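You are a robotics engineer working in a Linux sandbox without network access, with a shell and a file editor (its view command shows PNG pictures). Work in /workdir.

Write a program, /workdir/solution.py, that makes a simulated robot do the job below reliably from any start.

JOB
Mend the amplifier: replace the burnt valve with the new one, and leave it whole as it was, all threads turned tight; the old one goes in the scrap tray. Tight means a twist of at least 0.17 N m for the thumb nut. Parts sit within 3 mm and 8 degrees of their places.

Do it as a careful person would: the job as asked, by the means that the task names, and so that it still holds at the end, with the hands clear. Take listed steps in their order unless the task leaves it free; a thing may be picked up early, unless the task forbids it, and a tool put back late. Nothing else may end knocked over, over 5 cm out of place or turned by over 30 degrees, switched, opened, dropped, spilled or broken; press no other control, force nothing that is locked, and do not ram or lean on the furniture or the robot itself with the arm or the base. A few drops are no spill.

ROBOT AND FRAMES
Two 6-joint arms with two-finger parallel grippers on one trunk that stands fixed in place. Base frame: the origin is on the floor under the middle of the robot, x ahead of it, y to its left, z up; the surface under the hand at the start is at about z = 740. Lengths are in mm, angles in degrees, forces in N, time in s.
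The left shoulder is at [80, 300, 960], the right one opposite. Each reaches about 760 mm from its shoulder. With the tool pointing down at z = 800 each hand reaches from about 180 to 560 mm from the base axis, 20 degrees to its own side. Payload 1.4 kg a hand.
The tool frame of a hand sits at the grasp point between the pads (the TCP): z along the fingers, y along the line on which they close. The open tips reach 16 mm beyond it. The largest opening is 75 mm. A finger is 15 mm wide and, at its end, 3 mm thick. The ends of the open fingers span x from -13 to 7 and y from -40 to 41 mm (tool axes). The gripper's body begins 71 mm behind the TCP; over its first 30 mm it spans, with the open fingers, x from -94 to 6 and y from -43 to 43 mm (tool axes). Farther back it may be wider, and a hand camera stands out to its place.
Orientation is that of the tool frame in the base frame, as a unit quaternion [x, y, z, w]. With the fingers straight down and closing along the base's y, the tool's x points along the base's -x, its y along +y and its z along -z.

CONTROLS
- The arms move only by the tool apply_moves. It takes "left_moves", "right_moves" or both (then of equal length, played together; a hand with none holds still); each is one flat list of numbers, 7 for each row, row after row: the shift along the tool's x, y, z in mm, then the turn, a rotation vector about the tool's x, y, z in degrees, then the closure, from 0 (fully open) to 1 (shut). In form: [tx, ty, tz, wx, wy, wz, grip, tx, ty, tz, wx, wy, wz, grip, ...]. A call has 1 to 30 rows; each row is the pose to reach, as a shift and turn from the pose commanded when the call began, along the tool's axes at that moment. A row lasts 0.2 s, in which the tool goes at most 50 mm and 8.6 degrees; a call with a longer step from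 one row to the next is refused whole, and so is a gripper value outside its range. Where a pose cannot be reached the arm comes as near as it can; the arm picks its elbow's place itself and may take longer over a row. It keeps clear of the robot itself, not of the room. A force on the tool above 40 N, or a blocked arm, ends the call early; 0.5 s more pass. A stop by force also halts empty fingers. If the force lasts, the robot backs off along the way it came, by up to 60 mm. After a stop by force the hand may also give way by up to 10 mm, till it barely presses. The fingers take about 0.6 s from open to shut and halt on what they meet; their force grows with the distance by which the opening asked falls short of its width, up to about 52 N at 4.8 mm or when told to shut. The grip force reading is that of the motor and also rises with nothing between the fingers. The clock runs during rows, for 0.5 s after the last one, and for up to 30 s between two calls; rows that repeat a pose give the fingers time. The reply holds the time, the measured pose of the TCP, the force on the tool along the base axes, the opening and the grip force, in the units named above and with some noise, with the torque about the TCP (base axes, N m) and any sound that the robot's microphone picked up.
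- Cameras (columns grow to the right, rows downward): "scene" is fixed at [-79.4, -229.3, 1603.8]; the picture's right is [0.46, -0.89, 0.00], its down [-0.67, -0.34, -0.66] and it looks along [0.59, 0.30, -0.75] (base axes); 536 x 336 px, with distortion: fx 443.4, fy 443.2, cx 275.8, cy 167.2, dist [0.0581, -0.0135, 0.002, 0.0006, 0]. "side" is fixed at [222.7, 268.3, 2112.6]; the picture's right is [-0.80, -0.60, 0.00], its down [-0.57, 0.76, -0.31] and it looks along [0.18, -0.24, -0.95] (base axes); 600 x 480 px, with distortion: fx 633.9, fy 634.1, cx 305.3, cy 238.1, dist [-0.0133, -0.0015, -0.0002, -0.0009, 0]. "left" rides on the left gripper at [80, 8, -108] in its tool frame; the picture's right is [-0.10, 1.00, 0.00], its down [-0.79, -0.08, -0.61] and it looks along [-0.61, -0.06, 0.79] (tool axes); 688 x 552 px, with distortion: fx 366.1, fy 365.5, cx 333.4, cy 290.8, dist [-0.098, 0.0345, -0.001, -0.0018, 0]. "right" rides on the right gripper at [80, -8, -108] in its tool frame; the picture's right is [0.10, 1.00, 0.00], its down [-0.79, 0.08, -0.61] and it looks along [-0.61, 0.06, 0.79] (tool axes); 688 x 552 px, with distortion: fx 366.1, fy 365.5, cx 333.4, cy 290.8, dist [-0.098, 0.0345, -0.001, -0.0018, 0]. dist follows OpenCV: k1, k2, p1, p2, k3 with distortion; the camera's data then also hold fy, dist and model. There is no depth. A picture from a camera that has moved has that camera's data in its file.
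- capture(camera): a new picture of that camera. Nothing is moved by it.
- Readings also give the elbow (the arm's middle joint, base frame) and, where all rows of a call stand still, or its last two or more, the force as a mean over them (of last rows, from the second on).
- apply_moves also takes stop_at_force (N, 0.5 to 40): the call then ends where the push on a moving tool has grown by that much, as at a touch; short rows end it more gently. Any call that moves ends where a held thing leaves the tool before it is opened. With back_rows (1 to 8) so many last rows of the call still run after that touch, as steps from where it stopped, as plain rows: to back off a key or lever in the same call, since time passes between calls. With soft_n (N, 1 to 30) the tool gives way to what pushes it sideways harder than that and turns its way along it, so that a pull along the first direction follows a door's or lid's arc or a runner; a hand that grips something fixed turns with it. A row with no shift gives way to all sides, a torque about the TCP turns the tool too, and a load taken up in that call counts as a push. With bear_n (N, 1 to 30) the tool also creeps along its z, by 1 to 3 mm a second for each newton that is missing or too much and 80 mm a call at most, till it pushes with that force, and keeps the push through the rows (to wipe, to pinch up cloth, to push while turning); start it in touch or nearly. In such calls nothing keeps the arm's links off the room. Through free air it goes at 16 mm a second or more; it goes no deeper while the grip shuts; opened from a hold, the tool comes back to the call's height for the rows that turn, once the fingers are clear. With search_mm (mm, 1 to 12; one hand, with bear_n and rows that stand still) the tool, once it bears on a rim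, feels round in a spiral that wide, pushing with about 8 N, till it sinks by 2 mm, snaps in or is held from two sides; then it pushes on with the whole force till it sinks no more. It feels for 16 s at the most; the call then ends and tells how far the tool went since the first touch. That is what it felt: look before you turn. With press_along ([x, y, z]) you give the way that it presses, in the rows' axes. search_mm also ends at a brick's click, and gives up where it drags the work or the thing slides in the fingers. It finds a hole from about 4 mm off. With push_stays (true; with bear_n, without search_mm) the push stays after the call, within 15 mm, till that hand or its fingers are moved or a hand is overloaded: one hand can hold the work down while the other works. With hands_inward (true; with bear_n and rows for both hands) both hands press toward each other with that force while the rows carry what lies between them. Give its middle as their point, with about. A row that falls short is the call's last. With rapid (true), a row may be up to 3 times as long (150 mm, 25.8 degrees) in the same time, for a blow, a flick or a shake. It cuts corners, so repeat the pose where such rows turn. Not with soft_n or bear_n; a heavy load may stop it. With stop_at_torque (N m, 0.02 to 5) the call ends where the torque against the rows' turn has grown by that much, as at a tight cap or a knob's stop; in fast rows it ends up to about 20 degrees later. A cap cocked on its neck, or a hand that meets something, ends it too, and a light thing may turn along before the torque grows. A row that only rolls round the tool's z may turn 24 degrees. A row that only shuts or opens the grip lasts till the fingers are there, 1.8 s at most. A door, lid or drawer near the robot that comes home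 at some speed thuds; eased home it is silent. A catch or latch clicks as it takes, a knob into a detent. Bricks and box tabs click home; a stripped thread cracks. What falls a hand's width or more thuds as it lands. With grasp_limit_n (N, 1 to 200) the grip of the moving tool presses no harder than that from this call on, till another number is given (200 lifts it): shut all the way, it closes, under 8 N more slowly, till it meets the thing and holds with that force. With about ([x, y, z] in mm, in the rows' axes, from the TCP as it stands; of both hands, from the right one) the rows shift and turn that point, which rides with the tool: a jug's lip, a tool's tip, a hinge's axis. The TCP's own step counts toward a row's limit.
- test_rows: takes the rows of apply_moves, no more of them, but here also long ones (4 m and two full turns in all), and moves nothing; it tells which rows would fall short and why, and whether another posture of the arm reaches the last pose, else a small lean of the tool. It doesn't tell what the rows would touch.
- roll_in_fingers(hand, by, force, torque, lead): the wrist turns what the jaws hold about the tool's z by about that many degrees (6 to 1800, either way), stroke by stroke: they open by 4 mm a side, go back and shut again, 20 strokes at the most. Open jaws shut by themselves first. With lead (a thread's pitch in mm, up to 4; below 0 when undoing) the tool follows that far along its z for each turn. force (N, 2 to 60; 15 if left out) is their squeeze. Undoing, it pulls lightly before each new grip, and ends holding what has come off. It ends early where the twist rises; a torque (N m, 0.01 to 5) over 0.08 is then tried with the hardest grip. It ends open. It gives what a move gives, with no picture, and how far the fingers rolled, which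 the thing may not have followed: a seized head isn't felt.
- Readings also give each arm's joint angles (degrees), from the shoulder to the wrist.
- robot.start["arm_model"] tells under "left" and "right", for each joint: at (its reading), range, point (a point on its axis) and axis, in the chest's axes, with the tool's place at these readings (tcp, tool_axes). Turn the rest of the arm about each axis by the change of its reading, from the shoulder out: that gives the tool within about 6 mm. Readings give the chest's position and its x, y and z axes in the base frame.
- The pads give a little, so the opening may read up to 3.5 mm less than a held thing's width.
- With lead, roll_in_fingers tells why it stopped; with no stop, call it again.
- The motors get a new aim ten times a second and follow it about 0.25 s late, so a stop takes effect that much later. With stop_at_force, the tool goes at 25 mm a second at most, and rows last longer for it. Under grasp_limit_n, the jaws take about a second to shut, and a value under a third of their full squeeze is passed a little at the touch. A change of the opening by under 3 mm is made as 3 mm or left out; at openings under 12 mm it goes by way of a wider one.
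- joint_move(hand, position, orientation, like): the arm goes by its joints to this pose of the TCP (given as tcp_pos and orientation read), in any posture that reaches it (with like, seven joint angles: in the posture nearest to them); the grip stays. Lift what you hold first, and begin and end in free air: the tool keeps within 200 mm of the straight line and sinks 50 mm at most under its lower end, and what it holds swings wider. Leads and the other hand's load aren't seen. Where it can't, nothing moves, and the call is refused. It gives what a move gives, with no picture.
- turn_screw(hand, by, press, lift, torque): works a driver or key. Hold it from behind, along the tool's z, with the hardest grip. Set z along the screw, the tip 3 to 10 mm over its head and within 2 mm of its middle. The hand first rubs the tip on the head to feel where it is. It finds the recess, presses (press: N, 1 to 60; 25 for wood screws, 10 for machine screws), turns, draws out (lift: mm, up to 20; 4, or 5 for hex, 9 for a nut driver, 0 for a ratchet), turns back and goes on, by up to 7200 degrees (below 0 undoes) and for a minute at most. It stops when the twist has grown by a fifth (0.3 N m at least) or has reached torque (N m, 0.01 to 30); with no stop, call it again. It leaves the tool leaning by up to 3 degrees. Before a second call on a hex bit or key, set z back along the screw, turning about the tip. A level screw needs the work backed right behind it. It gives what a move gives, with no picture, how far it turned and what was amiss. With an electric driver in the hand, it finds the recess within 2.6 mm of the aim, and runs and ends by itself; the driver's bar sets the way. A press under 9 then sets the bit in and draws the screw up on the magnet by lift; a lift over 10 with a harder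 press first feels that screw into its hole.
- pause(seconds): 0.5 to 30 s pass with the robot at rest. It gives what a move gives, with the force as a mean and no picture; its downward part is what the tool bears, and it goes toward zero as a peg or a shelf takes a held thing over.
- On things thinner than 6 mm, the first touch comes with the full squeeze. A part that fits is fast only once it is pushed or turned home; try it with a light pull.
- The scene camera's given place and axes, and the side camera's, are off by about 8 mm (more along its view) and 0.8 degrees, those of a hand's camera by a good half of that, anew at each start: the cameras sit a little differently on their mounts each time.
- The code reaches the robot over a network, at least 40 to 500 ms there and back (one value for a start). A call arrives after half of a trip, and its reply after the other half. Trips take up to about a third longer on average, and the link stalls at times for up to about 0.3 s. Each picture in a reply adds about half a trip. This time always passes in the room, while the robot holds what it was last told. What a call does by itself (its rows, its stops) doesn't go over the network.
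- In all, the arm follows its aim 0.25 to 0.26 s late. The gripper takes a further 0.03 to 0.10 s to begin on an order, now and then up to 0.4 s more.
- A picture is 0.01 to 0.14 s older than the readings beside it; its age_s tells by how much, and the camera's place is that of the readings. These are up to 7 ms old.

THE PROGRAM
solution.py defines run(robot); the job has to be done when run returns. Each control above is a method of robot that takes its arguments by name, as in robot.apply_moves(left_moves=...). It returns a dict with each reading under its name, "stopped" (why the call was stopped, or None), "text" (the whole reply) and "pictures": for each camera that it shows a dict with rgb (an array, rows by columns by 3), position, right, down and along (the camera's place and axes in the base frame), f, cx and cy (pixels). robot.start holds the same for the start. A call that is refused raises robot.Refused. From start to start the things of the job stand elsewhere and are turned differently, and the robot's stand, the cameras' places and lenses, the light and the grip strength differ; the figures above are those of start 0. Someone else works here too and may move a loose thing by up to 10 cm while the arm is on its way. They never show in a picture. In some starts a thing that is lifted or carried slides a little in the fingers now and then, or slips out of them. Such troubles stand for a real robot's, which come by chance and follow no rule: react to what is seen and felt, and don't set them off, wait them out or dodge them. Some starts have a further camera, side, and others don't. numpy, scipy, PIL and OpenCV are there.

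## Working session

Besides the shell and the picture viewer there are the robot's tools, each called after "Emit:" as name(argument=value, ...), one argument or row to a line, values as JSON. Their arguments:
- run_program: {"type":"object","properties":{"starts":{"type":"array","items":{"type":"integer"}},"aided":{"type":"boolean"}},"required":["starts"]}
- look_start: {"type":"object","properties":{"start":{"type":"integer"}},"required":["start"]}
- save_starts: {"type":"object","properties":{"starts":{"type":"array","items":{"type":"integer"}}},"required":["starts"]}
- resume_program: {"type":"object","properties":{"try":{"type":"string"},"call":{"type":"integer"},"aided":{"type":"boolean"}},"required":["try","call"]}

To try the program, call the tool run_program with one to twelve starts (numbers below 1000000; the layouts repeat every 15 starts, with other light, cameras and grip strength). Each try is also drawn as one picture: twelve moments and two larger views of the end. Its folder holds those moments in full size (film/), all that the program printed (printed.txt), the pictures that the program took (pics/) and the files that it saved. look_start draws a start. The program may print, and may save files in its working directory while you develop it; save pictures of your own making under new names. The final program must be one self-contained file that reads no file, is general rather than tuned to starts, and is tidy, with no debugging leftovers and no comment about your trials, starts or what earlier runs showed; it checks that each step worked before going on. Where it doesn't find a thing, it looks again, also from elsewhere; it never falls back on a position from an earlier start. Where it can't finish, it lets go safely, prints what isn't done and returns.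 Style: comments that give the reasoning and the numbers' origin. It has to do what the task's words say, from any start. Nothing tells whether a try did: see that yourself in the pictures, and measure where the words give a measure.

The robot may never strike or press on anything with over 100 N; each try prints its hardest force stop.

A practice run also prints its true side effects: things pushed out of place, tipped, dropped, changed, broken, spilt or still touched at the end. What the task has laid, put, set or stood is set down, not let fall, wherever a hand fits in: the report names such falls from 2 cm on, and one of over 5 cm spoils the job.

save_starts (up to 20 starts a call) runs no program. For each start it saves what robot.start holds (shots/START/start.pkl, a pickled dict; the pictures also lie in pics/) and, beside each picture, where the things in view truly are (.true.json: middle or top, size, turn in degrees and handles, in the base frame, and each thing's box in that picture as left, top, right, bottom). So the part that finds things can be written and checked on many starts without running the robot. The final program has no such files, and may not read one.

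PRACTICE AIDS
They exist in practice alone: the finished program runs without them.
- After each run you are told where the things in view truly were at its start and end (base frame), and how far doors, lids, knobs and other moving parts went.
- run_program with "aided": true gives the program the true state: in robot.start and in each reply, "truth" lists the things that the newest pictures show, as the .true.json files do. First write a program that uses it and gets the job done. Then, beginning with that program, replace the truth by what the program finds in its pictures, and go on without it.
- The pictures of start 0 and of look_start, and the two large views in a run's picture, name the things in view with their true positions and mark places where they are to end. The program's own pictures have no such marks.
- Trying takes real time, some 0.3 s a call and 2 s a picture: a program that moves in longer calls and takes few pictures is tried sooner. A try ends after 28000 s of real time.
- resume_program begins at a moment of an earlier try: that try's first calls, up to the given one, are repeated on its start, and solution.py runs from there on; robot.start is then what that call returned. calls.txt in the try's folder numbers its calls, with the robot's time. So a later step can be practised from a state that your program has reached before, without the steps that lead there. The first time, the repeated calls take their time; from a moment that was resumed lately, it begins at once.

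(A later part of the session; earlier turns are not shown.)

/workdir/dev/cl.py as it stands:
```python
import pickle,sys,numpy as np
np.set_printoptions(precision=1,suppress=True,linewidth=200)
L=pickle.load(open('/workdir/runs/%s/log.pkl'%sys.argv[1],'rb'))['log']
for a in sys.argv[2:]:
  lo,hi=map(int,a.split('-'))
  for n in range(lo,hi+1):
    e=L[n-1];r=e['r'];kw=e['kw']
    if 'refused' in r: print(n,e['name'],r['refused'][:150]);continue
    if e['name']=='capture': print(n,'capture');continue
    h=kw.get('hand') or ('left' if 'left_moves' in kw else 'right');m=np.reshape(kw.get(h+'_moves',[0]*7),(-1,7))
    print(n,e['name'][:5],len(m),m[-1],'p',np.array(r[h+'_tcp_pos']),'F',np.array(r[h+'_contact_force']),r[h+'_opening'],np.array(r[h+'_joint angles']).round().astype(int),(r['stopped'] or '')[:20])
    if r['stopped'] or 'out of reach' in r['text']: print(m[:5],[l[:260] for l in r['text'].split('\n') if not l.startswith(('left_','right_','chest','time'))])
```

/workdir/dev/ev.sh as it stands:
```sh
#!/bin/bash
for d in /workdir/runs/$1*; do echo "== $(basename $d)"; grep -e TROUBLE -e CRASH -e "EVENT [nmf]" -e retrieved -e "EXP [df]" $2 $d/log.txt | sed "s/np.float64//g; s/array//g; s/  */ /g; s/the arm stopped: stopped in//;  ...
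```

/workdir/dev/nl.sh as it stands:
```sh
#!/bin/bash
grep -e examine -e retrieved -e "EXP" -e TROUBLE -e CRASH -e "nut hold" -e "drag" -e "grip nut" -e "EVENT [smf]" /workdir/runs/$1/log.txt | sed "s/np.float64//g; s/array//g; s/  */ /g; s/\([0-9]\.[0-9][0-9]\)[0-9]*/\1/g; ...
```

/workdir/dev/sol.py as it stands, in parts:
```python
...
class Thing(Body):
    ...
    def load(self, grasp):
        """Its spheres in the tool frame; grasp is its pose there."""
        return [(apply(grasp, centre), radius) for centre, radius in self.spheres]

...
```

Emit:
run_program(
  starts=[47,48,65,66,68,69],
  aided=true,
)

```text
start 47: the program ran to its end; ended at 2162 s after 820 calls; force stops 0; side effects: none; picture: runs/043_start47/film.png
truly, at the start (base frame, mm): valve cage middle [460.0, -206.0, 860.0], turned -135.0 degrees; preamp valve middle [503.0, -163.0, 821.0], turned -135.0 degrees; new valve middle [447.0, -79.0, 755.0], turned 66.0 degrees; rectifier valve middle [418.0, -248.0, 826.0], turned -135.0 degrees; thumb nut middle [532.0, -134.0, 897.0], turned -135.0 degrees; thumb nut middle [389.0, -277.0, 897.0], turned -135.0 degrees; burnt valve middle [460.0, -206.0, 831.0], turned -135.0 degrees; amp scrap top [526.0, 56.0, 744.0], turned 101.0 degrees; brass base plate middle [305.0, -387.0, 760.0], turned -135.0 degrees; amplifier tone knob middle [387.0, -215.0, 775.0], turned to -135.0 degrees (shut -135.0, open 135.0); red bar magnet middle [354.0, -436.0, 752.0], turned -135.0 degrees; amplifier volume knob middle [421.0, -181.0, 775.0], turned to -135.0 degrees (shut -135.0, open 135.0); amplifier chassis middle [483.0, -228.0, 822.0], turned -135.0 degrees; blue bar magnet middle [384.0, -466.0, 752.0], turned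 -135.0 degrees; cream bobbin middle [199.0, -476.0, 746.0], turned -135.0 degrees; bass pickup cover middle [430.0, -518.0, 750.0], turned -135.0 degrees
truly, at the end (base frame, mm): valve cage middle [459.0, -206.0, 860.0], turned -135.0 degrees; preamp valve middle [503.0, -163.0, 821.0], turned -135.0 degrees; new valve middle [460.0, -206.0, 831.0], turned -136.0 degrees; rectifier valve middle [418.0, -248.0, 826.0], turned -135.0 degrees; thumb nut middle [532.0, -134.0, 897.0], turned -100.0 degrees; thumb nut middle [389.0, -277.0, 897.0], turned 1.0 degrees; burnt valve middle [532.0, 56.0, 759.0], turned 84.0 degrees; amp scrap top [526.0, 56.0, 744.0], turned 101.0 degrees; amplifier tone knob middle [387.0, -215.0, 775.0], turned to -135.0 degrees (shut -135.0, open 135.0); brass base plate middle [305.0, -387.0, 760.0], turned -135.0 degrees; amplifier volume knob middle [421.0, -181.0, 775.0], turned to -135.0 degrees (shut -135.0, open 135.0); red bar magnet middle [354.0, -436.0, 752.0], turned -135.0 degrees; amplifier chassis middle [483.0, -228.0, 822.0], turned -135.0 degrees; blue bar magnet middle [384.0, -466.0, 752.0], turned -135.0 degrees; cream bobbin middle [199.0, -476.0, 746.0], turned -135.0 degrees; bass pickup cover middle [430.0, -518.0, 750.0], turned -135.0 degrees
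truly, parts that move: amplifier tone knob turns from -135 (shut) to 135 (open) degrees: -135 at the start, -135 to -135 on the way, -135 at the end; amplifier volume knob turns from -135 (shut) to 135 (open) degrees: -135 at the start, -135 to -135 on the way, -135 at the end
a nut is tight at 0.43 N m
a nut is tight at 0.47 N m
The amplifier is mended.

start 48: the program ran to its end; ended at 1756 s after 711 calls; force stops 0; side effects: none; picture: runs/043_start48/film.png
truly, at the start (base frame, mm): valve cage middle [471.0, 130.0, 860.0], turned -90.0 degrees; preamp valve middle [471.0, 190.0, 821.0], turned -90.0 degrees; new valve middle [363.0, 336.0, 755.0], turned -65.0 degrees; rectifier valve middle [471.0, 70.0, 826.0], turned -90.0 degrees; thumb nut middle [471.0, 231.0, 897.0], turned -90.0 degrees; thumb nut middle [471.0, 29.0, 897.0], turned -90.0 degrees; burnt valve middle [471.0, 130.0, 831.0], turned -90.0 degrees; amp scrap top [587.0, 348.0, 744.0], turned -104.0 degrees; cream bobbin middle [477.0, -246.0, 746.0], turned -90.0 degrees; black bobbin middle [477.0, -364.0, 746.0], turned -90.0 degrees; amplifier volume knob middle [426.0, 120.0, 775.0], turned to -135.0 degrees (shut -135.0, open 135.0); amplifier chassis middle [503.0, 130.0, 822.0], turned -90.0 degrees; scrap tray middle [587.0, 348.0, 753.0], turned -104.0 degrees; brass base plate middle [490.0, -108.0, 760.0], turned -90.0 degrees; amplifier tone knob middle [426.0, 72.0, 775.0], turned to -135.0 degrees (shut -135.0, open 135.0); red bar magnet middle [559.0, -108.0, 752.0], turned -90.0 degrees
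truly, at the end (base frame, mm): valve cage middle [470.0, 131.0, 860.0], turned -90.0 degrees; preamp valve middle [471.0, 190.0, 821.0], turned -90.0 degrees; new valve middle [471.0, 130.0, 831.0], turned -89.0 degrees; rectifier valve middle [471.0, 70.0, 826.0], turned -90.0 degrees; thumb nut middle [471.0, 231.0, 897.0], turned 30.0 degrees; thumb nut middle [471.0, 29.0, 897.0], turned -133.0 degrees; burnt valve middle [598.0, 350.0, 759.0], turned -101.0 degrees; amp scrap top [587.0, 348.0, 744.0], turned -104.0 degrees; cream bobbin middle [477.0, -246.0, 746.0], turned -90.0 degrees; black bobbin middle [477.0, -364.0, 746.0], turned -90.0 degrees; amplifier volume knob middle [426.0, 120.0, 775.0], turned to -135.0 degrees (shut -135.0, open 135.0); brass base plate middle [490.0, -108.0, 760.0], turned -90.0 degrees; amplifier chassis middle [503.0, 130.0, 822.0], turned -90.0 degrees; amplifier tone knob middle [426.0, 72.0, 775.0], turned to -135.0 degrees (shut -135.0, open 135.0); red bar magnet middle [559.0, -108.0, 752.0], turned -90.0 degrees; scrap tray middle [587.0, 348.0, 753.0], turned -104.0 degrees
truly, parts that move: amplifier volume knob turns from -135 (shut) to 135 (open) degrees: -135 at the start, -135 to -135 on the way, -135 at the end; amplifier tone knob turns from -135 (shut) to 135 (open) degrees: -135 at the start, -135 to -135 on the way, -135 at the end
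taking off a nut: the arm stopped: stopped in row 12 (left hand): the held thing left the tool; the commanded pose is now the measured one
taking off a nut: the arm stopped: stopped in row 7 (left hand): the held thing left the tool; the commanded pose is now the measured one
a nut is tight at 0.32 N m
a nut is tight at 0.53 N m
The amplifier is mended.

start 65: the program ran to its end; ended at 1597 s after 624 calls; force stops 0; side effects: none; picture: runs/043_start65/film.png
truly, at the start (base frame, mm): valve cage middle [471.0, 130.0, 860.0], turned -90.0 degrees; preamp valve middle [471.0, 190.0, 821.0], turned -90.0 degrees; new valve middle [397.0, 322.0, 755.0], turned 149.0 degrees; rectifier valve middle [471.0, 70.0, 826.0], turned -90.0 degrees; thumb nut middle [471.0, 231.0, 897.0], turned -90.0 degrees; thumb nut middle [471.0, 29.0, 897.0], turned -90.0 degrees; burnt valve middle [471.0, 130.0, 831.0], turned -90.0 degrees; amp scrap top [608.0, 340.0, 744.0], turned -99.0 degrees; cream bobbin middle [477.0, -246.0, 746.0], turned -90.0 degrees; black bobbin middle [477.0, -364.0, 746.0], turned -90.0 degrees; amplifier volume knob middle [426.0, 120.0, 775.0], turned to -135.0 degrees (shut -135.0, open 135.0); amplifier chassis middle [503.0, 130.0, 822.0], turned -90.0 degrees; brass base plate middle [490.0, -108.0, 760.0], turned -90.0 degrees; scrap tray middle [608.0, 340.0, 753.0], turned -99.0 degrees; amplifier tone knob middle [426.0, 72.0, 775.0], turned to -135.0 degrees (shut -135.0, open 135.0); red bar magnet middle [559.0, -108.0, 752.0], turned -90.0 degrees
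truly, at the end (base frame, mm): valve cage middle [470.0, 130.0, 860.0], turned -90.0 degrees; preamp valve middle [471.0, 190.0, 821.0], turned -90.0 degrees; new valve middle [471.0, 130.0, 831.0], turned -89.0 degrees; rectifier valve middle [471.0, 70.0, 826.0], turned -90.0 degrees; thumb nut middle [471.0, 231.0, 897.0], turned -50.0 degrees; thumb nut middle [471.0, 29.0, 897.0], turned -52.0 degrees; burnt valve middle [627.0, 359.0, 759.0], turned -100.0 degrees; amp scrap top [608.0, 340.0, 744.0], turned -99.0 degrees; cream bobbin middle [477.0, -246.0, 746.0], turned -90.0 degrees; black bobbin middle [477.0, -364.0, 746.0], turned -90.0 degrees; amplifier volume knob middle [426.0, 120.0, 775.0], turned to -135.0 degrees (shut -135.0, open 135.0); brass base plate middle [490.0, -108.0, 760.0], turned -90.0 degrees; amplifier chassis middle [503.0, 130.0, 822.0], turned -90.0 degrees; amplifier tone knob middle [426.0, 72.0, 775.0], turned to -135.0 degrees (shut -135.0, open 135.0); red bar magnet middle [559.0, -108.0, 752.0], turned -90.0 degrees; blue bar magnet middle [601.0, -108.0, 752.0], turned -90.0 degrees
truly, parts that move: amplifier volume knob turns from -135 (shut) to 135 (open) degrees: -135 at the start, -135 to -135 on the way, -135 at the end; amplifier tone knob turns from -135 (shut) to 135 (open) degrees: -135 at the start, -135 to -135 on the way, -135 at the end
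a nut is tight at 0.38 N m
a nut is tight at 0.36 N m
The amplifier is mended.

start 66: the program ran to its end; ended at 1717 s after 608 calls; force stops 0; side effects: none; picture: runs/043_start66/film.png
truly, at the start (base frame, mm): valve cage middle [425.0, -170.0, 860.0], turned -135.0 degrees; preamp valve middle [467.0, -128.0, 821.0], turned -135.0 degrees; new valve middle [345.0, -95.0, 755.0], turned 157.0 degrees; rectifier valve middle [383.0, -213.0, 826.0], turned -135.0 degrees; thumb nut middle [496.0, -99.0, 897.0], turned -135.0 degrees; thumb nut middle [354.0, -242.0, 897.0], turned -135.0 degrees; burnt valve middle [425.0, -170.0, 831.0], turned -135.0 degrees; amp scrap top [641.0, -47.0, 744.0], turned -164.0 degrees; amplifier chassis middle [448.0, -193.0, 822.0], turned -135.0 degrees; amplifier tone knob middle [352.0, -180.0, 775.0], turned to -135.0 degrees (shut -135.0, open 135.0); red bar magnet middle [319.0, -401.0, 752.0], turned -135.0 degrees; amplifier volume knob middle [386.0, -146.0, 775.0], turned to -135.0 degrees (shut -135.0, open 135.0); brass base plate middle [270.0, -352.0, 760.0], turned -135.0 degrees; blue bar magnet middle [349.0, -431.0, 752.0], turned -135.0 degrees; bass pickup cover middle [395.0, -482.0, 750.0], turned -135.0 degrees; cream bobbin middle [163.0, -441.0, 746.0], turned -135.0 degrees
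truly, at the end (base frame, mm): valve cage middle [424.0, -171.0, 860.0], turned -135.0 degrees; preamp valve middle [467.0, -128.0, 821.0], turned -135.0 degrees; new valve middle [425.0, -170.0, 831.0], turned -132.0 degrees; rectifier valve middle [383.0, -213.0, 826.0], turned -135.0 degrees; thumb nut middle [496.0, -99.0, 897.0], turned -147.0 degrees; thumb nut middle [354.0, -242.0, 897.0], turned -99.0 degrees; burnt valve middle [649.0, -32.0, 759.0], turned -162.0 degrees; brass base plate middle [270.0, -352.0, 760.0], turned -135.0 degrees; amplifier tone knob middle [352.0, -180.0, 775.0], turned to -135.0 degrees (shut -135.0, open 135.0); red bar magnet middle [319.0, -401.0, 752.0], turned -135.0 degrees; blue bar magnet middle [349.0, -431.0, 752.0], turned -135.0 degrees; amplifier chassis middle [448.0, -193.0, 822.0], turned -135.0 degrees; amplifier volume knob middle [386.0, -146.0, 775.0], turned to -135.0 degrees (shut -135.0, open 135.0); bass pickup cover middle [395.0, -482.0, 750.0], turned -135.0 degrees; cream bobbin middle [163.0, -441.0, 746.0], turned -135.0 degrees; black bobbin middle [80.0, -524.0, 746.0], turned -135.0 degrees
truly, parts that move: amplifier tone knob turns from -135 (shut) to 135 (open) degrees: -135 at the start, -135 to -135 on the way, -135 at the end; amplifier volume knob turns from -135 (shut) to 135 (open) degrees: -135 at the start, -135 to -135 on the way, -135 at the end
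a nut is tight at 0.58 N m
a nut is tight at 0.30 N m
The amplifier is mended.

start 68: the program ran to its end; ended at 1593 s after 614 calls; force stops 0; side effects: none; picture: runs/043_start68/film.png
truly, at the start (base frame, mm): valve cage middle [425.0, -170.0, 860.0], turned -135.0 degrees; preamp valve middle [467.0, -128.0, 821.0], turned -135.0 degrees; new valve middle [504.0, 4.0, 755.0], turned -35.0 degrees; rectifier valve middle [383.0, -213.0, 826.0], turned -135.0 degrees; thumb nut middle [496.0, -99.0, 897.0], turned -135.0 degrees; thumb nut middle [354.0, -242.0, 897.0], turned -135.0 degrees; burnt valve middle [425.0, -170.0, 831.0], turned -135.0 degrees; amplifier chassis middle [448.0, -193.0, 822.0], turned -135.0 degrees; amplifier tone knob middle [352.0, -180.0, 775.0], turned to -135.0 degrees (shut -135.0, open 135.0); red bar magnet middle [319.0, -401.0, 752.0], turned -135.0 degrees; brass base plate middle [270.0, -352.0, 760.0], turned -135.0 degrees; blue bar magnet middle [349.0, -431.0, 752.0], turned -135.0 degrees; amplifier volume knob middle [386.0, -146.0, 775.0], turned to -135.0 degrees (shut -135.0, open 135.0); bass pickup cover middle [395.0, -482.0, 750.0], turned -135.0 degrees; cream bobbin middle [163.0, -441.0, 746.0], turned -135.0 degrees; leaflet middle [770.0, -295.0, 873.0], turned -122.0 degrees
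truly, at the end (base frame, mm): valve cage middle [424.0, -171.0, 860.0], turned -135.0 degrees; preamp valve middle [467.0, -128.0, 821.0], turned -135.0 degrees; new valve middle [425.0, -170.0, 831.0], turned -132.0 degrees; rectifier valve middle [383.0, -213.0, 826.0], turned -135.0 degrees; thumb nut middle [496.0, -99.0, 897.0], turned -156.0 degrees; thumb nut middle [354.0, -242.0, 897.0], turned -77.0 degrees; burnt valve middle [675.0, -68.0, 759.0], turned 57.0 degrees; amplifier tone knob middle [352.0, -180.0, 775.0], turned to -135.0 degrees (shut -135.0, open 135.0); brass base plate middle [270.0, -352.0, 760.0], turned -135.0 degrees; red bar magnet middle [319.0, -401.0, 752.0], turned -135.0 degrees; amplifier chassis middle [448.0, -193.0, 822.0], turned -135.0 degrees; amplifier volume knob middle [386.0, -146.0, 775.0], turned to -135.0 degrees (shut -135.0, open 135.0); blue bar magnet middle [349.0, -431.0, 752.0], turned -135.0 degrees; bass pickup cover middle [395.0, -482.0, 750.0], turned -135.0 degrees; cream bobbin middle [163.0, -441.0, 746.0], turned -135.0 degrees; black bobbin middle [80.0, -524.0, 746.0], turned -135.0 degrees
truly, parts that move: amplifier tone knob turns from -135 (shut) to 135 (open) degrees: -135 at the start, -135 to -135 on the way, -135 at the end; amplifier volume knob turns from -135 (shut) to 135 (open) degrees: -135 at the start, -135 to -135 on the way, -135 at the end
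a nut is tight at 0.42 N m
a nut is tight at 0.43 N m
The amplifier is mended.

start 69: the program ran to its end; ended at 1463 s after 593 calls; force stops 0; side effects: none; picture: runs/043_start69/film.png
truly, at the start (base frame, mm): valve cage middle [425.0, -241.0, 860.0], turned -135.0 degrees; preamp valve middle [467.0, -199.0, 821.0], turned -135.0 degrees; new valve middle [457.0, -106.0, 755.0], turned -107.0 degrees; rectifier valve middle [383.0, -284.0, 826.0], turned -135.0 degrees; thumb nut middle [496.0, -170.0, 897.0], turned -135.0 degrees; thumb nut middle [354.0, -313.0, 897.0], turned -135.0 degrees; burnt valve middle [425.0, -241.0, 831.0], turned -135.0 degrees; amp scrap top [643.0, -157.0, 744.0], turned -124.0 degrees; cream bobbin middle [163.0, -511.0, 746.0], turned -135.0 degrees; black bobbin middle [80.0, -595.0, 746.0], turned -135.0 degrees; blue bar magnet middle [349.0, -501.0, 752.0], turned -135.0 degrees; red bar magnet middle [319.0, -472.0, 752.0], turned -135.0 degrees; bass pickup cover middle [395.0, -553.0, 750.0], turned -135.0 degrees; brass base plate middle [270.0, -423.0, 760.0], turned -135.0 degrees; leaflet middle [434.0, -802.0, 873.0], turned -135.0 degrees; amplifier tone knob middle [352.0, -250.0, 775.0], turned to -135.0 degrees (shut -135.0, open 135.0)
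truly, at the end (base frame, mm): valve cage middle [424.0, -241.0, 860.0], turned -135.0 degrees; preamp valve middle [467.0, -199.0, 821.0], turned -135.0 degrees; new valve middle [425.0, -241.0, 831.0], turned -137.0 degrees; rectifier valve middle [383.0, -284.0, 826.0], turned -135.0 degrees; thumb nut middle [496.0, -170.0, 897.0], turned -174.0 degrees; thumb nut middle [354.0, -313.0, 897.0], turned 107.0 degrees; burnt valve middle [652.0, -158.0, 759.0], turned 36.0 degrees; amp scrap top [643.0, -157.0, 744.0], turned -124.0 degrees; amplifier tone knob middle [352.0, -250.0, 775.0], turned to -135.0 degrees (shut -135.0, open 135.0); amplifier volume knob middle [386.0, -216.0, 775.0], turned to -135.0 degrees (shut -135.0, open 135.0); amplifier chassis middle [448.0, -264.0, 822.0], turned -135.0 degrees; brass base plate middle [270.0, -423.0, 760.0], turned -135.0 degrees; red bar magnet middle [319.0, -472.0, 752.0], turned -135.0 degrees; blue bar magnet middle [349.0, -501.0, 752.0], turned -135.0 degrees; cream bobbin middle [163.0, -511.0, 746.0], turned -135.0 degrees; bass pickup cover middle [395.0, -553.0, 750.0], turned -135.0 degrees
truly, parts that move: amplifier tone knob turns from -135 (shut) to 135 (open) degrees: -135 at the start, -135 to -135 on the way, -135 at the end; amplifier volume knob turns from -135 (shut) to 135 (open) degrees: -135 at the start, -135 to -135 on the way, -135 at the end
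a nut is tight at 0.36 N m
a nut is tight at 0.41 N m
The amplifier is mended.
```

```bash
cd /workdir; dev/ev.sh 043; for r in runs/043*; do echo == $r; grep -e "  down" -e "PRINT a nut" $r/log.txt | grep -B5 PRINT | awk '/PRINT/{print "  | " $0; next} /^--/{next} {n=split($0,a," off "); m=split(a[1],b," "); k=split(a[2],c," "); printf "(%s %s y%s) ", b[4], b[m], c[k]}' | sed 's/\/[-0-9]*)/)/g' | cut -c1-200; done
```

```text
== 043_start47
[159 468s] retrieved nut [ 94.42 -112.34 750.5 ] off [ 1.2 -0.7 0. ] z 747 tilt 0/0.0 yaw -162/0
[285 884s] retrieved nut [-101.69 -111.99 750.5 ] off [ 1.3 -0.1 0. ] z 747 tilt 0/0.0 yaw -48/0
[504 1376s] EVENT nut at [ 280.5 -309.7 747. ] tilt 0
[513 1392s] retrieved nut [197.5 -53.09 750.5 ] off [1.2 1.1 0. ] z 747 tilt 0/0.0 yaw 129/0
[542 1460s] retrieved nut [-103.49 -95.92 750.5 ] off [ 0.6 -0. 0. ] z 747 tilt 0/0.0 yaw -45/0
== 043_start48
[169 474s] TROUBLE  row 12 (left hand): the held thing left the tool [remove_nut, park_nut, put_down, set_down, carry_nut, travel, travel, run_joints, send]
[182 499s] retrieved nut [201.59 -44.26 750.5 ] off [0.3 0.6 0. ] z 747 tilt 0/0.0 yaw -89/0
[249 710s] EVENT nut at [394.4 181.2 752. ] tilt 90
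[249 710s] TROUBLE  row 7 (left hand): the held thing left the tool [remove_nut, park_nut, put_down, set_down, carry_nut, travel, travel, run_joints, send]
[263 736s] retrieved nut [-60.49 -70.82 751.85] off [ 1.2 -0.4 -0.9] z 751 tilt 90/90.0 yaw 31/117
[281 772s] EVENT nut at [367.2 167.6 747. ] tilt 0
[291 790s] retrieved nut [-44. -96.23 750.5 ] off [ 1.2 -0. 0. ] z 747 tilt 0/0.0 yaw -7/0
[348 916s] retrieved nut [ -26.47 -108.76 750.5 ] off [0.8 0.5 0. ] z 747 tilt 0/0.0 yaw 0/0
== 043_start65
[187 521s] retrieved nut [194.35 -50.46 750.5 ] off [-0.5 0.4 -0. ] z 747 tilt 0/0.0 yaw -8/0
[273 782s] retrieved nut [ 102.23 -114.08 750.5 ] off [ 0.1 0.2 -0. ] z 747 tilt 0/0.0 yaw -84/0
== 043_start66
[141 418s] retrieved nut [ -42.91 -111.3 750.5 ] off [ 0.3 -1. 0. ] z 747 tilt 0/0.0 yaw -21/0
[237 751s] retrieved nut [-151.18 -113.03 750.5 ] off [ 1. -1.8 0. ] z 747 tilt 0/0.0 yaw -128/0
== 043_start68
[185 463s] retrieved nut [-148.3 -110.76 750.5 ] off [-0.6 -1.2 -0. ] z 747 tilt 0/0.0 yaw -24/0
[282 759s] retrieved nut [ -70.2 -111.48 750.5 ] off [ 0.2 -1.5 -0. ] z 747 tilt 0/0.0 yaw -101/0
== 043_start69
[135 350s] retrieved nut [ -41.11 -112.22 750.5 ] off [ 1.3 -0.4 0. ] z 747 tilt 0/0.0 yaw -163/0
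[228 623s] retrieved nut [-223.43 -112.02 750.5 ] off [ 1.2 -0.2 0. ] z 747 tilt 0/0.0 yaw -126/0
== runs/043_start47
(-90 0.0 y130) (-58 0.26 y2) (-66 0.1 y1) (-74 0.22 y1) (-82 0.43 y1)   | [670 1787s] PRINT a nut is tight at 0.43 N m
(-26 -0.01 y-23) (-34 -0.01 y-31) (-42 0.01 y-39) (-50 0.0 y-47) (-18 0.47 y-99)   | [818 2154s] PRINT a nut is tight at 0.47 N m
== runs/043_start48
(-52 0.03 y-26) (-60 -0.0 y-34) (-28 0.2 y-122) (-36 0.27 y-129) (-44 0.32 y-133)   | [612 1496s] PRINT a nut is tight at 0.32 N m
(-82 0.01 y160) (-90 0.02 y152) (-58 0.23 y31) (-66 0.18 y30) (-74 0.53 y30)   | [710 1752s] PRINT a nut is tight at 0.53 N m
== runs/043_start65
(-31 -0.01 y42) (-39 0.02 y34) (-47 0.01 y26) (-55 -0.01 y18) (-23 0.38 y-52)   | [524 1343s] PRINT a nut is tight at 0.38 N m
(-90 0.02 y81) (-58 0.25 y-50) (-66 0.1 y-50) (-74 0.2 y-50) (-82 0.36 y-50)   | [623 1594s] PRINT a nut is tight at 0.36 N m
== runs/043_start66
(-90 0.01 y30) (-58 0.26 y-99) (-66 0.14 y-99) (-74 0.22 y-99) (-82 0.58 y-99)   | [467 1344s] PRINT a nut is tight at 0.58 N m
(-44 0.02 y-36) (-52 0.01 y-44) (-60 -0.02 y-52) (-28 0.2 y-139) (-36 0.3 y-146)   | [607 1711s] PRINT a nut is tight at 0.30 N m
== runs/043_start68
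(-66 0.05 y89) (-74 -0.03 y81) (-82 0.03 y73) (-90 0.0 y65) (-58 0.42 y-77)   | [495 1254s] PRINT a nut is tight at 0.42 N m
(-80 0.0 y-139) (-80 -0.03 y59) (-80 0.01 y-93) (-80 0.07 y-142) (-48 0.43 y-156)   | [613 1587s] PRINT a nut is tight at 0.43 N m
== runs/043_start69
(-82 -0.03 y-119) (-90 -0.02 y-127) (-58 0.15 y107) (-66 0.01 y107) (-74 0.36 y107)   | [476 1156s] PRINT a nut is tight at 0.36 N m
(-59 -0.01 y-105) (-67 0.0 y-113) (-75 0.01 y-121) (-43 0.12 y-174) (-51 0.41 y-174)   | [592 1458s] PRINT a nut is tight at 0.41 N m
```

```bash
cd /workdir; EXP=2 python3 build.py 043_start47,043_start48,043_start66,043_start69 5
```

```text
resume 043_start47 call 159
resume 043_start48 call 182
resume 043_start66 call 141
resume 043_start69 call 135
```

Emit:
resume_program(
  try="043_start47",
  call=159,
  aided=true,
)

```text
start 47: the program ran to its end; ended at 1688 s after 540 calls; force stops 1, the hardest at 40 N; side effects: amp volume was changed; picture: runs/044_start47/film.png
truly, at the start (base frame, mm): valve cage middle [460.0, -206.0, 860.0], turned -135.0 degrees; preamp valve middle [503.0, -163.0, 821.0], turned -135.0 degrees; new valve middle [447.0, -79.0, 755.0], turned 66.0 degrees; rectifier valve middle [418.0, -248.0, 826.0], turned -135.0 degrees; thumb nut middle [532.0, -134.0, 897.0], turned -135.0 degrees; thumb nut middle [389.0, -277.0, 897.0], turned -135.0 degrees; burnt valve middle [460.0, -206.0, 831.0], turned -135.0 degrees; amp scrap top [526.0, 56.0, 744.0], turned 101.0 degrees; brass base plate middle [305.0, -387.0, 760.0], turned -135.0 degrees; amplifier tone knob middle [387.0, -215.0, 775.0], turned to -135.0 degrees (shut -135.0, open 135.0); red bar magnet middle [354.0, -436.0, 752.0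], turned -135.0 degrees; amplifier volume knob middle [421.0, -181.0, 775.0], turned to -135.0 degrees (shut -135.0, open 135.0); amplifier chassis middle [483.0, -228.0, 822.0], turned -135.0 degrees; blue bar magnet middle [384.0, -466.0, 752.0], turned -135.0 degrees; cream bobbin middle [199.0, -476.0, 746.0], turned -135.0 degrees; bass pickup cover middle [430.0, -518.0, 750.0], turned -135.0 degrees
truly, at the end (base frame, mm): valve cage middle [460.0, -206.0, 860.0], turned -135.0 degrees; preamp valve middle [503.0, -163.0, 821.0], turned -135.0 degrees; new valve middle [571.0, -63.0, 792.0], turned 163.0 degrees; rectifier valve middle [418.0, -248.0, 826.0], turned -135.0 degrees; thumb nut middle [532.0, -134.0, 897.0], turned -135.0 degrees; thumb nut middle [381.0, -125.0, 747.0], turned 95.0 degrees; burnt valve middle [460.0, -206.0, 831.0], turned -135.0 degrees; amp scrap top [526.0, 56.0, 744.0], turned 101.0 degrees; amplifier volume knob middle [421.0, -181.0, 775.0], turned to -106.4 degrees (shut -135.0, open 135.0); amplifier tone knob middle [387.0, -215.0, 775.0], turned to -135.0 degrees (shut -135.0, open 135.0); scrap tray middle [526.0, 56.0, 753.0], turned 101.0 degrees; amplifier chassis middle [483.0, -228.0, 822.0], turned -135.0 degrees; brass base plate middle [305.0, -387.0, 760.0], turned -135.0 degrees; red bar magnet middle [354.0, -436.0, 752.0], turned -135.0 degrees; blue bar magnet middle [384.0, -466.0, 752.0], turned -135.0 degrees; cream bobbin middle [199.0, -476.0, 746.0], turned -135.0 degrees
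truly, parts that move: amplifier tone knob turns from -135 (shut) to 135 (open) degrees: -135 at the start, -135 to -135 on the way, -135 at the end; amplifier volume knob turns from -135 (shut) to 135 (open) degrees: -135 at the start, -135 to -105 on the way, -106.4 at the end
parking: the arm stopped: stopped in row 6 (right hand): the held thing left the tool; the commanded pose is now the measured one
parking: the fingers are empty
parking: no grip on a nut
parking: the arm stopped: stopped in row 4 (right hand): the force on the tool passed its limit at 40 N (the readings are from after the stop); the commanded pose is now the measured one
parking: the arm stopped: stopped in row 8 (right hand): the held thing left the tool; the commanded pose is now the measured one
```

Emit:
resume_program(
  try="043_start48",
  call=182,
  aided=true,
)

```text
start 48: the program ran to its end; ended at 1155 s after 322 calls; force stops 0; side effects: none; picture: runs/045_start48/film.png
truly, at the start (base frame, mm): valve cage middle [471.0, 130.0, 860.0], turned -90.0 degrees; preamp valve middle [471.0, 190.0, 821.0], turned -90.0 degrees; new valve middle [363.0, 336.0, 755.0], turned -65.0 degrees; rectifier valve middle [471.0, 70.0, 826.0], turned -90.0 degrees; thumb nut middle [471.0, 231.0, 897.0], turned -90.0 degrees; thumb nut middle [471.0, 29.0, 897.0], turned -90.0 degrees; burnt valve middle [471.0, 130.0, 831.0], turned -90.0 degrees; amp scrap top [587.0, 348.0, 744.0], turned -104.0 degrees; cream bobbin middle [477.0, -246.0, 746.0], turned -90.0 degrees; black bobbin middle [477.0, -364.0, 746.0], turned -90.0 degrees; amplifier volume knob middle [426.0, 120.0, 775.0], turned to -135.0 degrees (shut -135.0, open 135.0); amplifier chassis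 middle [503.0, 130.0, 822.0], turned -90.0 degrees; scrap tray middle [587.0, 348.0, 753.0], turned -104.0 degrees; brass base plate middle [490.0, -108.0, 760.0], turned -90.0 degrees; amplifier tone knob middle [426.0, 72.0, 775.0], turned to -135.0 degrees (shut -135.0, open 135.0); red bar magnet middle [559.0, -108.0, 752.0], turned -90.0 degrees
truly, at the end (base frame, mm): valve cage middle [471.0, 130.0, 860.0], turned -90.0 degrees; preamp valve middle [471.0, 190.0, 821.0], turned -90.0 degrees; new valve middle [449.0, 310.0, 792.0], turned 154.0 degrees; rectifier valve middle [471.0, 70.0, 826.0], turned -90.0 degrees; thumb nut middle [471.0, 231.0, 897.0], turned -90.0 degrees; thumb nut middle [345.0, 119.0, 751.0], turned -61.0 degrees; burnt valve middle [471.0, 130.0, 831.0], turned -90.0 degrees; amp scrap top [587.0, 348.0, 744.0], turned -104.0 degrees; amplifier volume knob middle [426.0, 120.0, 775.0], turned to -135.0 degrees (shut -135.0, open 135.0); amplifier tone knob middle [426.0, 72.0, 775.0], turned to -134.9 degrees (shut -135.0, open 135.0); amplifier chassis middle [503.0, 130.0, 822.0], turned -90.0 degrees; cream bobbin middle [477.0, -246.0, 746.0], turned -90.0 degrees; black bobbin middle [477.0, -364.0, 746.0], turned -90.0 degrees; brass base plate middle [490.0, -108.0, 760.0], turned -90.0 degrees; red bar magnet middle [559.0, -108.0, 752.0], turned -90.0 degrees; scrap tray middle [587.0, 348.0, 753.0], turned -104.0 degrees
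truly, parts that move: amplifier volume knob turns from -135 (shut) to 135 (open) degrees: -135 at the start, -135 to -135 on the way, -135 at the end; amplifier tone knob turns from -135 (shut) to 135 (open) degrees: -135 at the start, -135 to -134.9 on the way, -134.9 at the end
dropping: the arm stopped: stopped in row 6 (left hand): the held thing left the tool; the commanded pose is now the measured one
dropping: the arm stopped: out of reach
```

```bash
cd /workdir; for r in 044_start47 045_start48; do echo == $r; W=175 dev/nl.sh $r | sed 's/the arm stopped: stopped in//'; done
```

```text
== 044_start47
[159 0s] EXP parked off [ 1.2 -0.7 0. ] z 747 tilt 0/0.0 yaw -162/0
[170 488s] grip nut 22.2
[175 497s] EXP drops [ -1.2 -79.57 819.06] 29.85
[183 517s] examine [-31.14 -63.09 744.33] [0.8 0.3 0.83] [350. 9. 362.] 0.1 1.0 180 0 U178 L102 R75 x47 I237
[183 517s] retrieved nut [-31.14 -63.09 743.3 ] off [ 0.6 -0.6 0.2] z 747 tilt 180/180.0 yaw 34/180
[185 525s] nut hold 0.02 2.24 [ 0.15 -0.57 -0.81] [-0.15 -0.57 0.81] 19
[192 541s] grip nut 22.0
[214 590s] examine [ -23.89 -107.35 751.7 ] [0.9 0.51 0.85] [419. 149. 421.] 0.1 1.2 0 0 U325 L298 R259 x246 I260
[214 590s] retrieved nut [ -23.89 -107.35 750.5 ] off [ 1. -0.8 0. ] z 747 tilt 0/0.0 yaw -79/0
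[214 590s] EXP parked off [ 1. -0.8 0. ] z 747 tilt 0/0.0 yaw -79/0
[222 606s] grip nut 22.9
[227 616s] EXP drops [-111.08 -66.22 888.42] 29.66
[236 640s] examine [-166.6 -69.15 753.47] [0.87 0.78 0.79] [312. 215. 218.] 0.7 1.6 90 88 U52 L122 R238 x139 I44
[236 640s] retrieved nut [-166.6 -69.15 751.85] off [ 1.2 -0.2 -0.9] z 751 tilt 90/90.0 yaw -2/88
[238 647s] nut hold 0.88 4.0 [ 0.18 -0.18 -0.97] [ 0.97 -0.19 -0.18] 191
[249 675s] grip nut 21.8
[270 734s] examine [-115.87 -99.33 753.17] [0.89 0.86 0.89] [429. 366. 354.] 0.5 1.2 45 -85 U295 L377 R297 x328 I277
[270 734s] retrieved nut [-115.87 -99.33 752.02] off [ 1.5 -0.6 0.5] z 750 tilt 46/45.0 yaw -154/-84
[272 740s] nut hold 0.22 0.7 [ 0.48 -0.23 -0.85] [ 0.79 0.46 -0.41] 646
[278 756s] grip nut 23.1
[301 808s] examine [-116.84 -99.5 751.83] [0.84 0.88 0.84] [391. 435. 433.] 0.5 1.3 0 0 U413 L359 R286 x316 I346
[301 808s] retrieved nut [-116.84 -99.5 750.5 ] off [ 0.7 -1. 0. ] z 747 tilt 0/0.0 yaw -96/0
[301 808s] EXP parked off [ 0.7 -1. 0. ] z 747 tilt 0/0.0 yaw -96/0
[309 825s] grip nut 22.7
[314 836s] EXP drops [ 78.83 -104.52 821.67] 6.62
[322 852s] examine [ 67.14 -78.08 744.04] [0.82 0.78 0.84] [374. 373. 394.] 0.2 0.7 180 0 U336 L272 R180 x208 I378
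[322 852s] retrieved nut [ 67.14 -78.08 743.3 ] off [0.7 0.3 0.2] z 747 tilt 180/180.0 yaw -148/180
[324 858s] nut hold 0.07 2.24 [-0.15 -0.57 -0.81] [ 0.15 -0.57 0.81] 70
[329 869s] grip nut 22.4
[330 872s] TROUBLE  row 6 (right hand): the held thing left the tool; the commanded pose is now the measured one ['park_nut', 'pick_fallen_nut', 'ri
[343 895s] examine [ 69.94 -79.21 743.35] [0.83 0. 0.81] [ 372. -375. 380.] 0.7 0.0 180 0 U64 L34 R95 x25 I123
[343 895s] retrieved nut [ 69.94 -79.21 743.3 ] off [ 1.5 -0.6 0.2] z 747 tilt 180/180.0 yaw -142/180
[345 901s] nut hold 0.07 2.24 [-0.15 -0.57 -0.81] [ 0.15 -0.57 0.81] 73
[350 912s] grip nut 22.2
[371 957s] examine [ 57.53 -131.98 751.96] [0.86 0.37 0.86] [408. 69. 422.] 0.8 1.5 0 0 U290 L249 R252 x208 I214
[371 957s] retrieved nut [ 57.53 -131.98 750.5 ] off [ 1. -0.6 0. ] z 747 tilt 0/0.0 yaw -27/0
[371 957s] EXP parked off [ 1. -0.6 0. ] z 747 tilt 0/0.0 yaw -27/0
[378 971s] grip nut 22.2
[384 983s] EXP drops [ 26.86 -76.14 793.17] 41.48
[393 1003s] examine [ 28.32 -72.23 751.05] [0.89 0.01 0.9 ] [ 407. -304. 439.] 0.5 0.6 0 0 U178 L141 R148 x84 I118
[393 1003s] retrieved nut [ 28.32 -72.23 750.5 ] off [ 0.1 -0. 0. ] z 747 tilt 0/0.0 yaw -107/0
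[395 1010s] nut hold 0.76 0.34 [ 0.47 -0.47 -0.74] [ 0.47 -0.47 -0.74] 175
[401 1024s] grip nut 22.7
[421 1066s] examine [ 2.78 -110.66 750.77] [0.91 0.23 0.88] [426. -53. 401.] 0.2 0.3 0 0 U257 L215 R187 x168 I185
[421 1066s] retrieved nut [ 2.78 -110.66 750.5 ] off [ 0.2 -0.3 0. ] z 747 tilt 0/0.0 yaw -55/0
[421 1066s] EXP parked off [ 0.2 -0.3 0. ] z 747 tilt 0/0.0 yaw -55/0
[427 1079s] grip nut 22.2
[432 1089s] EXP drops [ 39.58 -76.9 849.47] 18.19
[440 1107s] examine [ 32.52 -53.82 744.67] [0.83 0.83 0.8 ] [366. 339. 356.] 0.5 1.4 180 0 U295 L230 R223 x194 I347
[440 1107s] retrieved nut [ 32.52 -53.82 743.3 ] off [ 1.1 -0.1 0.2] z 747 tilt 180/180.0 yaw -150/180
[443 1116s] nut hold -1.46 2.24 [ 0.29 -0.51 -0.81] [-0.29 -0.51 0.81] 0
[454 1142s] grip nut 10.8
[455 1144s] TROUBLE the fingers are empty ['park_nut', 'pick_fallen_nut', 'rise', 'line', 'follow', 'run_joints', 'send']
[467 1170s] examine [ 32.27 -53.43 744.3 ] [0.84 0.83 0.86] [368. 343. 346.] 0.4 1.0 180 0 U278 L228 R196 x178 I348
[467 1170s] retrieved nut [ 32.27 -53.43 743.3 ] off [0.6 0. 0.2] z 747 tilt 180/180.0 yaw -150/180
[469 1178s] nut hold -59.26 3.13 [ 0. 0. -1.] [-0. 0. 1.] 0
[469 1178s] TROUBLE no grip on a nut ['park_nut', 'pick_fallen_nut']
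[481 1202s] examine [ 32.68 -53.8 744.61] [0.88 0.79 0.69] [395. 378. 332.] 0.1 1.3 180 0 U339 L259 R216 x219 I363
[481 1202s] retrieved nut [ 32.68 -53.8 743.3 ] off [1.2 0.1 0.2] z 747 tilt 180/180.0 yaw -150/180
[483 1208s] nut hold -1.47 2.24 [ 0.29 -0.51 -0.81] [-0.29 -0.51 0.81] 0
[486 1215s] TROUBLE  row 4 (right hand): the force on the tool passed its limit at 40 N (the readings are from after the stop); the commanded pose i
[493 1225s] nut hold -1.47 2.24 [ 0.29 -0.51 -0.81] [-0.29 -0.51 0.81] 0
[503 1244s] grip nut 22.9
[524 1292s] examine [ 17.95 -111.84 750.97] [0.88 0.7 0.84] [257. 203. 371.] 0.7 -0.9 90 -29 U125 L163 R272 x170 I87
[524 1292s] retrieved nut [ 17.95 -111.84 751.85] off [ 0.8 -1.1 -0.9] z 751 tilt 90/90.0 yaw 62/-29
[526 1299s] nut hold 0.58 1.52 [ 0.35 -0.2 -0.91] [0.91 0. 0.41] 1151
[532 1313s] grip nut 23.3
[535 1320s] TROUBLE  row 8 (right hand): the held thing left the tool; the commanded pose is now the measured one ['park_nut', 'put_down', 'set_down
[548 1347s] examine [ -27.14 -155.49 752.71] [0.83 0.65 0.86] [359. 177. 354.] 0.3 0.9 90 0 U148 L191 R294 x196 I132
[548 1347s] retrieved nut [ -27.14 -155.49 751.85] off [ 1.3 -0.1 -0.9] z 751 tilt 90/90.0 yaw 95/0
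[550 1355s] nut hold 0.64 0.83 [-0.21 0. -0.98] [ 0.98 0. -0.21] 1656
[557 1370s] grip nut 23.3
[576 1409s] examine [ -51.77 -111.87 752.41] [0.89 0.86 0.83] [407. 420. 416.] 0.1 1.9 0 0 U403 L359 R291 x315 I345
[576 1409s] retrieved nut [ -51.77 -111.87 750.5 ] off [1.5 0.3 0. ] z 747 tilt 0/0.0 yaw 157/0
[576 1409s] EXP parked off [1.5 0.3 0. ] z 747 tilt 0/0.0 yaw 157/0
[583 1425s] grip nut 22.2
[588 1435s] EXP drops [ -73.48 -101.37 868.05] 5.79
[596 1454s] examine [-28.2 -51.47 744.43] [0.83 0.88 0.84] [363. 420. 394.] 0.6 1.1 180 0 U356 L298 R245 x262 I386
[596 1454s] retrieved nut [-28.2 -51.47 743.3 ] off [ 0.5 -0.3 0.2] z 747 tilt 180/180.0 yaw -91/180
[598 1461s] nut hold -0.75 2.36 [ 0.53 -0.53 -0.67] [-0.53 -0.53 0.67] 2
[603 1474s] grip nut 22.7
[622 1512s] examine [-26.94 -98.05 752.32] [0.74 0.71 0.84] [208. 191. 348.] 0.2 0.5 90 -59 U62 L121 R248 x129 I41
[622 1512s] retrieved nut [-26.94 -98.05 751.85] off [ 1.1 -0.4 -0.9] z 751 tilt 90/90.0 yaw 27/-58
[624 1519s] nut hold 0.45 1.63 [ 0.26 -0.43 -0.87] [0.87 0. 0.5 ] 945
[629 1532s] grip nut 23.1
[649 1573s] examine [ -34.92 -110.01 750.52] [0.84 0.68 0.89] [386. 189. 265.] 0.4 -1.3 90 29 U128 L153 R274 x162 I90
[649 1573s] retrieved nut [ -34.92 -110.01 751.85] off [ 0.2 -0.8 -0.9] z 751 tilt 90/90.0 yaw 116/29
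[651 1579s] nut hold 0.68 0.93 [-0.06 -0.32 -0.94] [ 0.94 -0.25 -0.21] 1133
[658 1596s] grip nut 22.2
[678 1643s] examine [ -28.44 -111.6 751.35] [0.89 0.3 0.86] [416. -39. 391.] 0.4 0.9 0 0 U253 L213 R191 x168 I180
[678 1643s] retrieved nut [ -28.44 -111.6 750.5 ] off [ 0.8 -0. 0. ] z 747 tilt 0/0.0 yaw 99/0
[678 1643s] EXP parked off [ 0.8 -0. 0. ] z 747 tilt 0/0.0 yaw 99/0
[684 1656s] grip nut 22.9
[690 1668s] EXP drops [ 1.39 -111.7 853.62] 36.81
[699 1688s] examine [ -0.11 -114.39 751.67] [0.89 0. 0.86] [ 408. -390. 417.] 0.4 1.2 0 0 U140 L93 R124 x33 I74
[699 1688s] retrieved nut [ -0.11 -114.39 750.5 ] off [1.8 0. 0. ] z 747 tilt 0/0.0 yaw 95/0
[699 1688s] EXP parked off [1.8 0. 0. ] z 747 tilt 0/0.0 yaw 95/0
== 045_start48
[182 0s] EXP parked off [0.3 0.6 0. ] z 747 tilt 0/0.0 yaw -89/0
[189 511s] grip nut 22.1
[195 523s] EXP drops [ 60.16 -101.95 894.52] 26.39
[203 543s] examine [110.83 -96.3 743.87] [0.77 0.25 0.83] [335. -74. 375.] 0.3 0.6 180 0 U166 L111 R150 x100 I210
[203 543s] retrieved nut [110.83 -96.3 743.3 ] off [0.3 0.8 0.2] z 747 tilt 180/180.0 yaw 163/180
[205 550s] nut hold 0.61 2.36 [ 0.25 0.43 -0.87] [-0.25 0.43 0.87] 457
[211 560s] grip nut 22.3
[236 612s] examine [ 94.44 -112.69 751.26] [0.83 0.01 0.86] [ 391. -226. 376.] 0.6 0.8 0 0 U177 L127 R123 x89 I97
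[236 612s] retrieved nut [ 94.44 -112.69 750.5 ] off [0.7 0.4 0. ] z 747 tilt 0/0.0 yaw -130/0
[236 612s] EXP parked off [0.7 0.4 0. ] z 747 tilt 0/0.0 yaw -130/0
[242 624s] grip nut 22.9
[248 635s] EXP drops [ 83.91 -59.48 895.72] 8.11
[257 656s] examine [-28.27 -85.34 744.57] [0.83 0.84 0.79] [392. 409. 345.] 0.1 1.3 180 0 U318 L236 R170 x191 I377
[257 656s] retrieved nut [-28.27 -85.34 743.3 ] off [ 1.3 -0.3 0.2] z 747 tilt 180/180.0 yaw 96/180
[259 663s] nut hold 0.47 2.36 [ 0.25 0.43 -0.87] [-0.25 0.43 0.87] 123
[267 681s] grip nut 22.3
[290 724s] examine [ -16.82 -116.05 750.92] [0.89 0.87 0.84] [412. 429. 404.] 0.3 0.4 0 0 U413 L351 R299 x315 I334
[290 724s] retrieved nut [ -16.82 -116.05 750.5 ] off [1.1 0.2 0. ] z 747 tilt 0/0.0 yaw 4/0
[290 724s] EXP parked off [1.1 0.2 0. ] z 747 tilt 0/0.0 yaw 4/0
[299 740s] grip nut 22.1
[304 749s] EXP drops [ 33.48 -86.62 826.13] 2.71
[314 766s] examine [338.39 32.99 788.51] [0.22 0.32 0. ] [ 115. 178. -172.] 9.3 39.8 150 180 U-394 L-365 R-399 x-377 I-407
[326 799s] examine [ 33.8 -87.72 751.18] [0.87 0.8 0.82] [409. 389. 346.] 0.7 0.7 0 0 U377 L321 R249 x264 I300
[326 799s] retrieved nut [ 33.8 -87.72 750.5 ] off [0.7 0.8 0. ] z 747 tilt 0/0.0 yaw 14/0
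[328 806s] nut hold 0.65 0.26 [ 0.25 0.43 -0.87] [ 0.25 0.43 -0.87] 579
[338 825s] grip nut 22.9
[361 862s] examine [ 47.9 -109.19 751.02] [0.88 0. 0.84] [ 419. -186. 377.] 0.1 0.5 0 0 U202 L143 R147 x103 I114
[361 862s] retrieved nut [ 47.9 -109.19 750.5 ] off [ 0.2 -0.1 0. ] z 747 tilt 0/0.0 yaw 26/0
[361 862s] EXP parked off [ 0.2 -0.1 0. ] z 747 tilt 0/0.0 yaw 26/0
[368 876s] grip nut 22.3
[370 881s] EVENT slide held nut [ 2.2 -0.8 1.9] z 888.0 tilt 0 44
[373 885s] EXP drops [ 64.27 -53.87 886.43] 44.24
[386 914s] examine [ 122.87 -239.93 753.61] [0.88 0.7 0.81] [271. 232. 270.] 0.6 1.8 90 110 U60 L156 R246 x159 I49
[386 914s] retrieved nut [ 122.87 -239.93 751.85] off [ 0.7 0.1 -0.9] z 751 tilt 90/90.0 yaw 22/110
[388 921s] nut hold 0.39 1.28 [-0.17 -0.28 -0.94] [ 0.94 0.25 -0.21] 441
[394 934s] grip nut 22.1
[415 970s] examine [ 159.13 -116.38 751.91] [0.9 0.67 0.87] [428. 299. 429.] 0.3 1.4 0 0 U379 L334 R292 x293 I298
[415 970s] retrieved nut [ 159.13 -116.38 750.5 ] off [0.4 0.1 0. ] z 747 tilt 0/0.0 yaw -24/0
[415 970s] EXP parked off [0.4 0.1 0. ] z 747 tilt 0/0.0 yaw -24/0
[421 982s] grip nut 22.7
[427 994s] EXP drops [-43.43 -76. 836.74] 22.63
[436 1011s] examine [ 1.3 -73.13 743.6 ] [0.83 0.85 0.84] [388. 388. 413.] 0.4 0.3 180 0 U341 L256 R237 x234 I395
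[436 1011s] retrieved nut [ 1.3 -73.13 743.3 ] off [0.1 0.3 0.2] z 747 tilt 180/180.0 yaw 7/180
[438 1018s] nut hold 0.48 2.48 [ 0.67 0. -0.74] [-0.67 0. 0.74] 39
[443 1029s] grip nut 22.3
[465 1069s] examine [207.17 13.56 752.66] [0.42 0.34 0.47] [454. 430. 445.] 0.5 0.8 120 -51 U338 L402 R359 x410 I381
[479 1105s] examine [ 23.44 -117.56 751.32] [0.89 0.85 0.85] [405. 417. 378.] 0.6 0.8 0 0 U396 L336 R267 x300 I315
[479 1105s] retrieved nut [ 23.44 -117.56 750.5 ] off [1.6 0.4 0. ] z 747 tilt 0/0.0 yaw 57/0
[479 1105s] EXP parked off [1.6 0.4 0. ] z 747 tilt 0/0.0 yaw 57/0
[487 1120s] grip nut 22.5
[489 1124s] TROUBLE  row 6 (left hand): the held thing left the tool; the commanded pose is now the measured one ['drop', 'travel', 'travel', 'run_j
[502 1148s] examine [ 12.19 -129.8 752.09] [0.71 0.68 0.79] [262. 186. 282.] 0.5 0.2 90 -154 U82 L127 R242 x145 I53
[502 1148s] retrieved nut [ 12.19 -129.8 751.85] off [ 0.7 -0.4 -0.9] z 751 tilt 90/90.0 yaw -61/-154
[504 1155s] TROUBLE the arm stopped: out of reach ['drop', 'pick', 'travel', 'travel', 'run_joints', 'send']
```

```bash
cd /workdir; tail -4 runs/045_start48/log.txt | cut -c1-400; python3 dev/cl.py 045_start48 503-504; cat > dev/pics.py <<'E'
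"""pics.py RUN n n n -> v/a.png of capture calls"""
import pickle,cv2,sys,numpy as np
L=pickle.load(open('/workdir/runs/%s/log.pkl'%sys.argv[1],'rb'))['log']
ims=[list(L[int(n)-1]['r']['pictures'].values())[0]['rgb'][...,::-1] for n in sys.argv[2:]]
ims+=[ims[0]*0]*(-len(ims)%3)
im=np.vstack([np.hstack(ims[i:i+3]) for i in range(0,len(ims),3)])
cv2.imwrite('/workdir/v/a.png',cv2.resize(im,None,fx=.55,fy=.55,interpolation=cv2.INTER_AREA))
E
python3 dev/cl.py 044_start47 690-699 | cut -c1-30 | grep capture;  python3 dev/cl.py 044_start47 385-393 | cut -c1-30 | grep capture
```

```text
[504 1155s]   TEXT apply_moves ["left hand out of reach, approached as far as the arm can: row 7 (row 7: the arm would meet the robot's body; short by 1.0 mm and 3.0 degrees)"]
[504 1155s] TROUBLE the arm stopped: out of reach ['drop', 'pick', 'travel', 'travel', 'run_joints', 'send']
[504 1155s] replay ends
[504 1155s] real time 306.37
503 apply 1 [ 0.  -0.   0.  -0.  -0.   0.   0.5] p [329.4  80.8 821.8] F [ 2.7 -3.5 -1.1] 35.9 [ 51  16   0 131   7 111 -17] 
504 apply 14 [ 41.8 -30.3  -1.1 -39.7  29.7  76.6   0.5] p [321.1 103.7 793.3] F [ 0.4 -0.5  2.6] 35.9 [ 64  35   0 132  -1 142 -42] 
[[  7.4  -2.    7.2  -3.3   2.3   6.6   0.5]
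 [ 14.3  -3.6  12.8  -6.6   4.7  13.3   0.5]
 [ 20.5  -5.2  16.8  -9.9   7.1  20.1   0.5]
 [ 25.8  -6.6  19.3 -13.2   9.5  27.    0.5]
 [ 30.3  -8.2  20.4 -16.6  12.   33.9   0.5]] ["left hand out of reach, approached as far as the arm can: row 7 (row 7: the arm would meet the robot's body; short by 1.0 mm and 3.0 degrees)", "left joints allow a turn about the tool's z of: [0.0, -70.0]"]
693 capture
695 capture
697 capture
699 capture
387 capture
389 capture
391 capture
393 capture
```

```bash
cd /workdir; python3 dev/pics.py 044_start47 695 697 699 389 391 393
```

```text
(no output)
```

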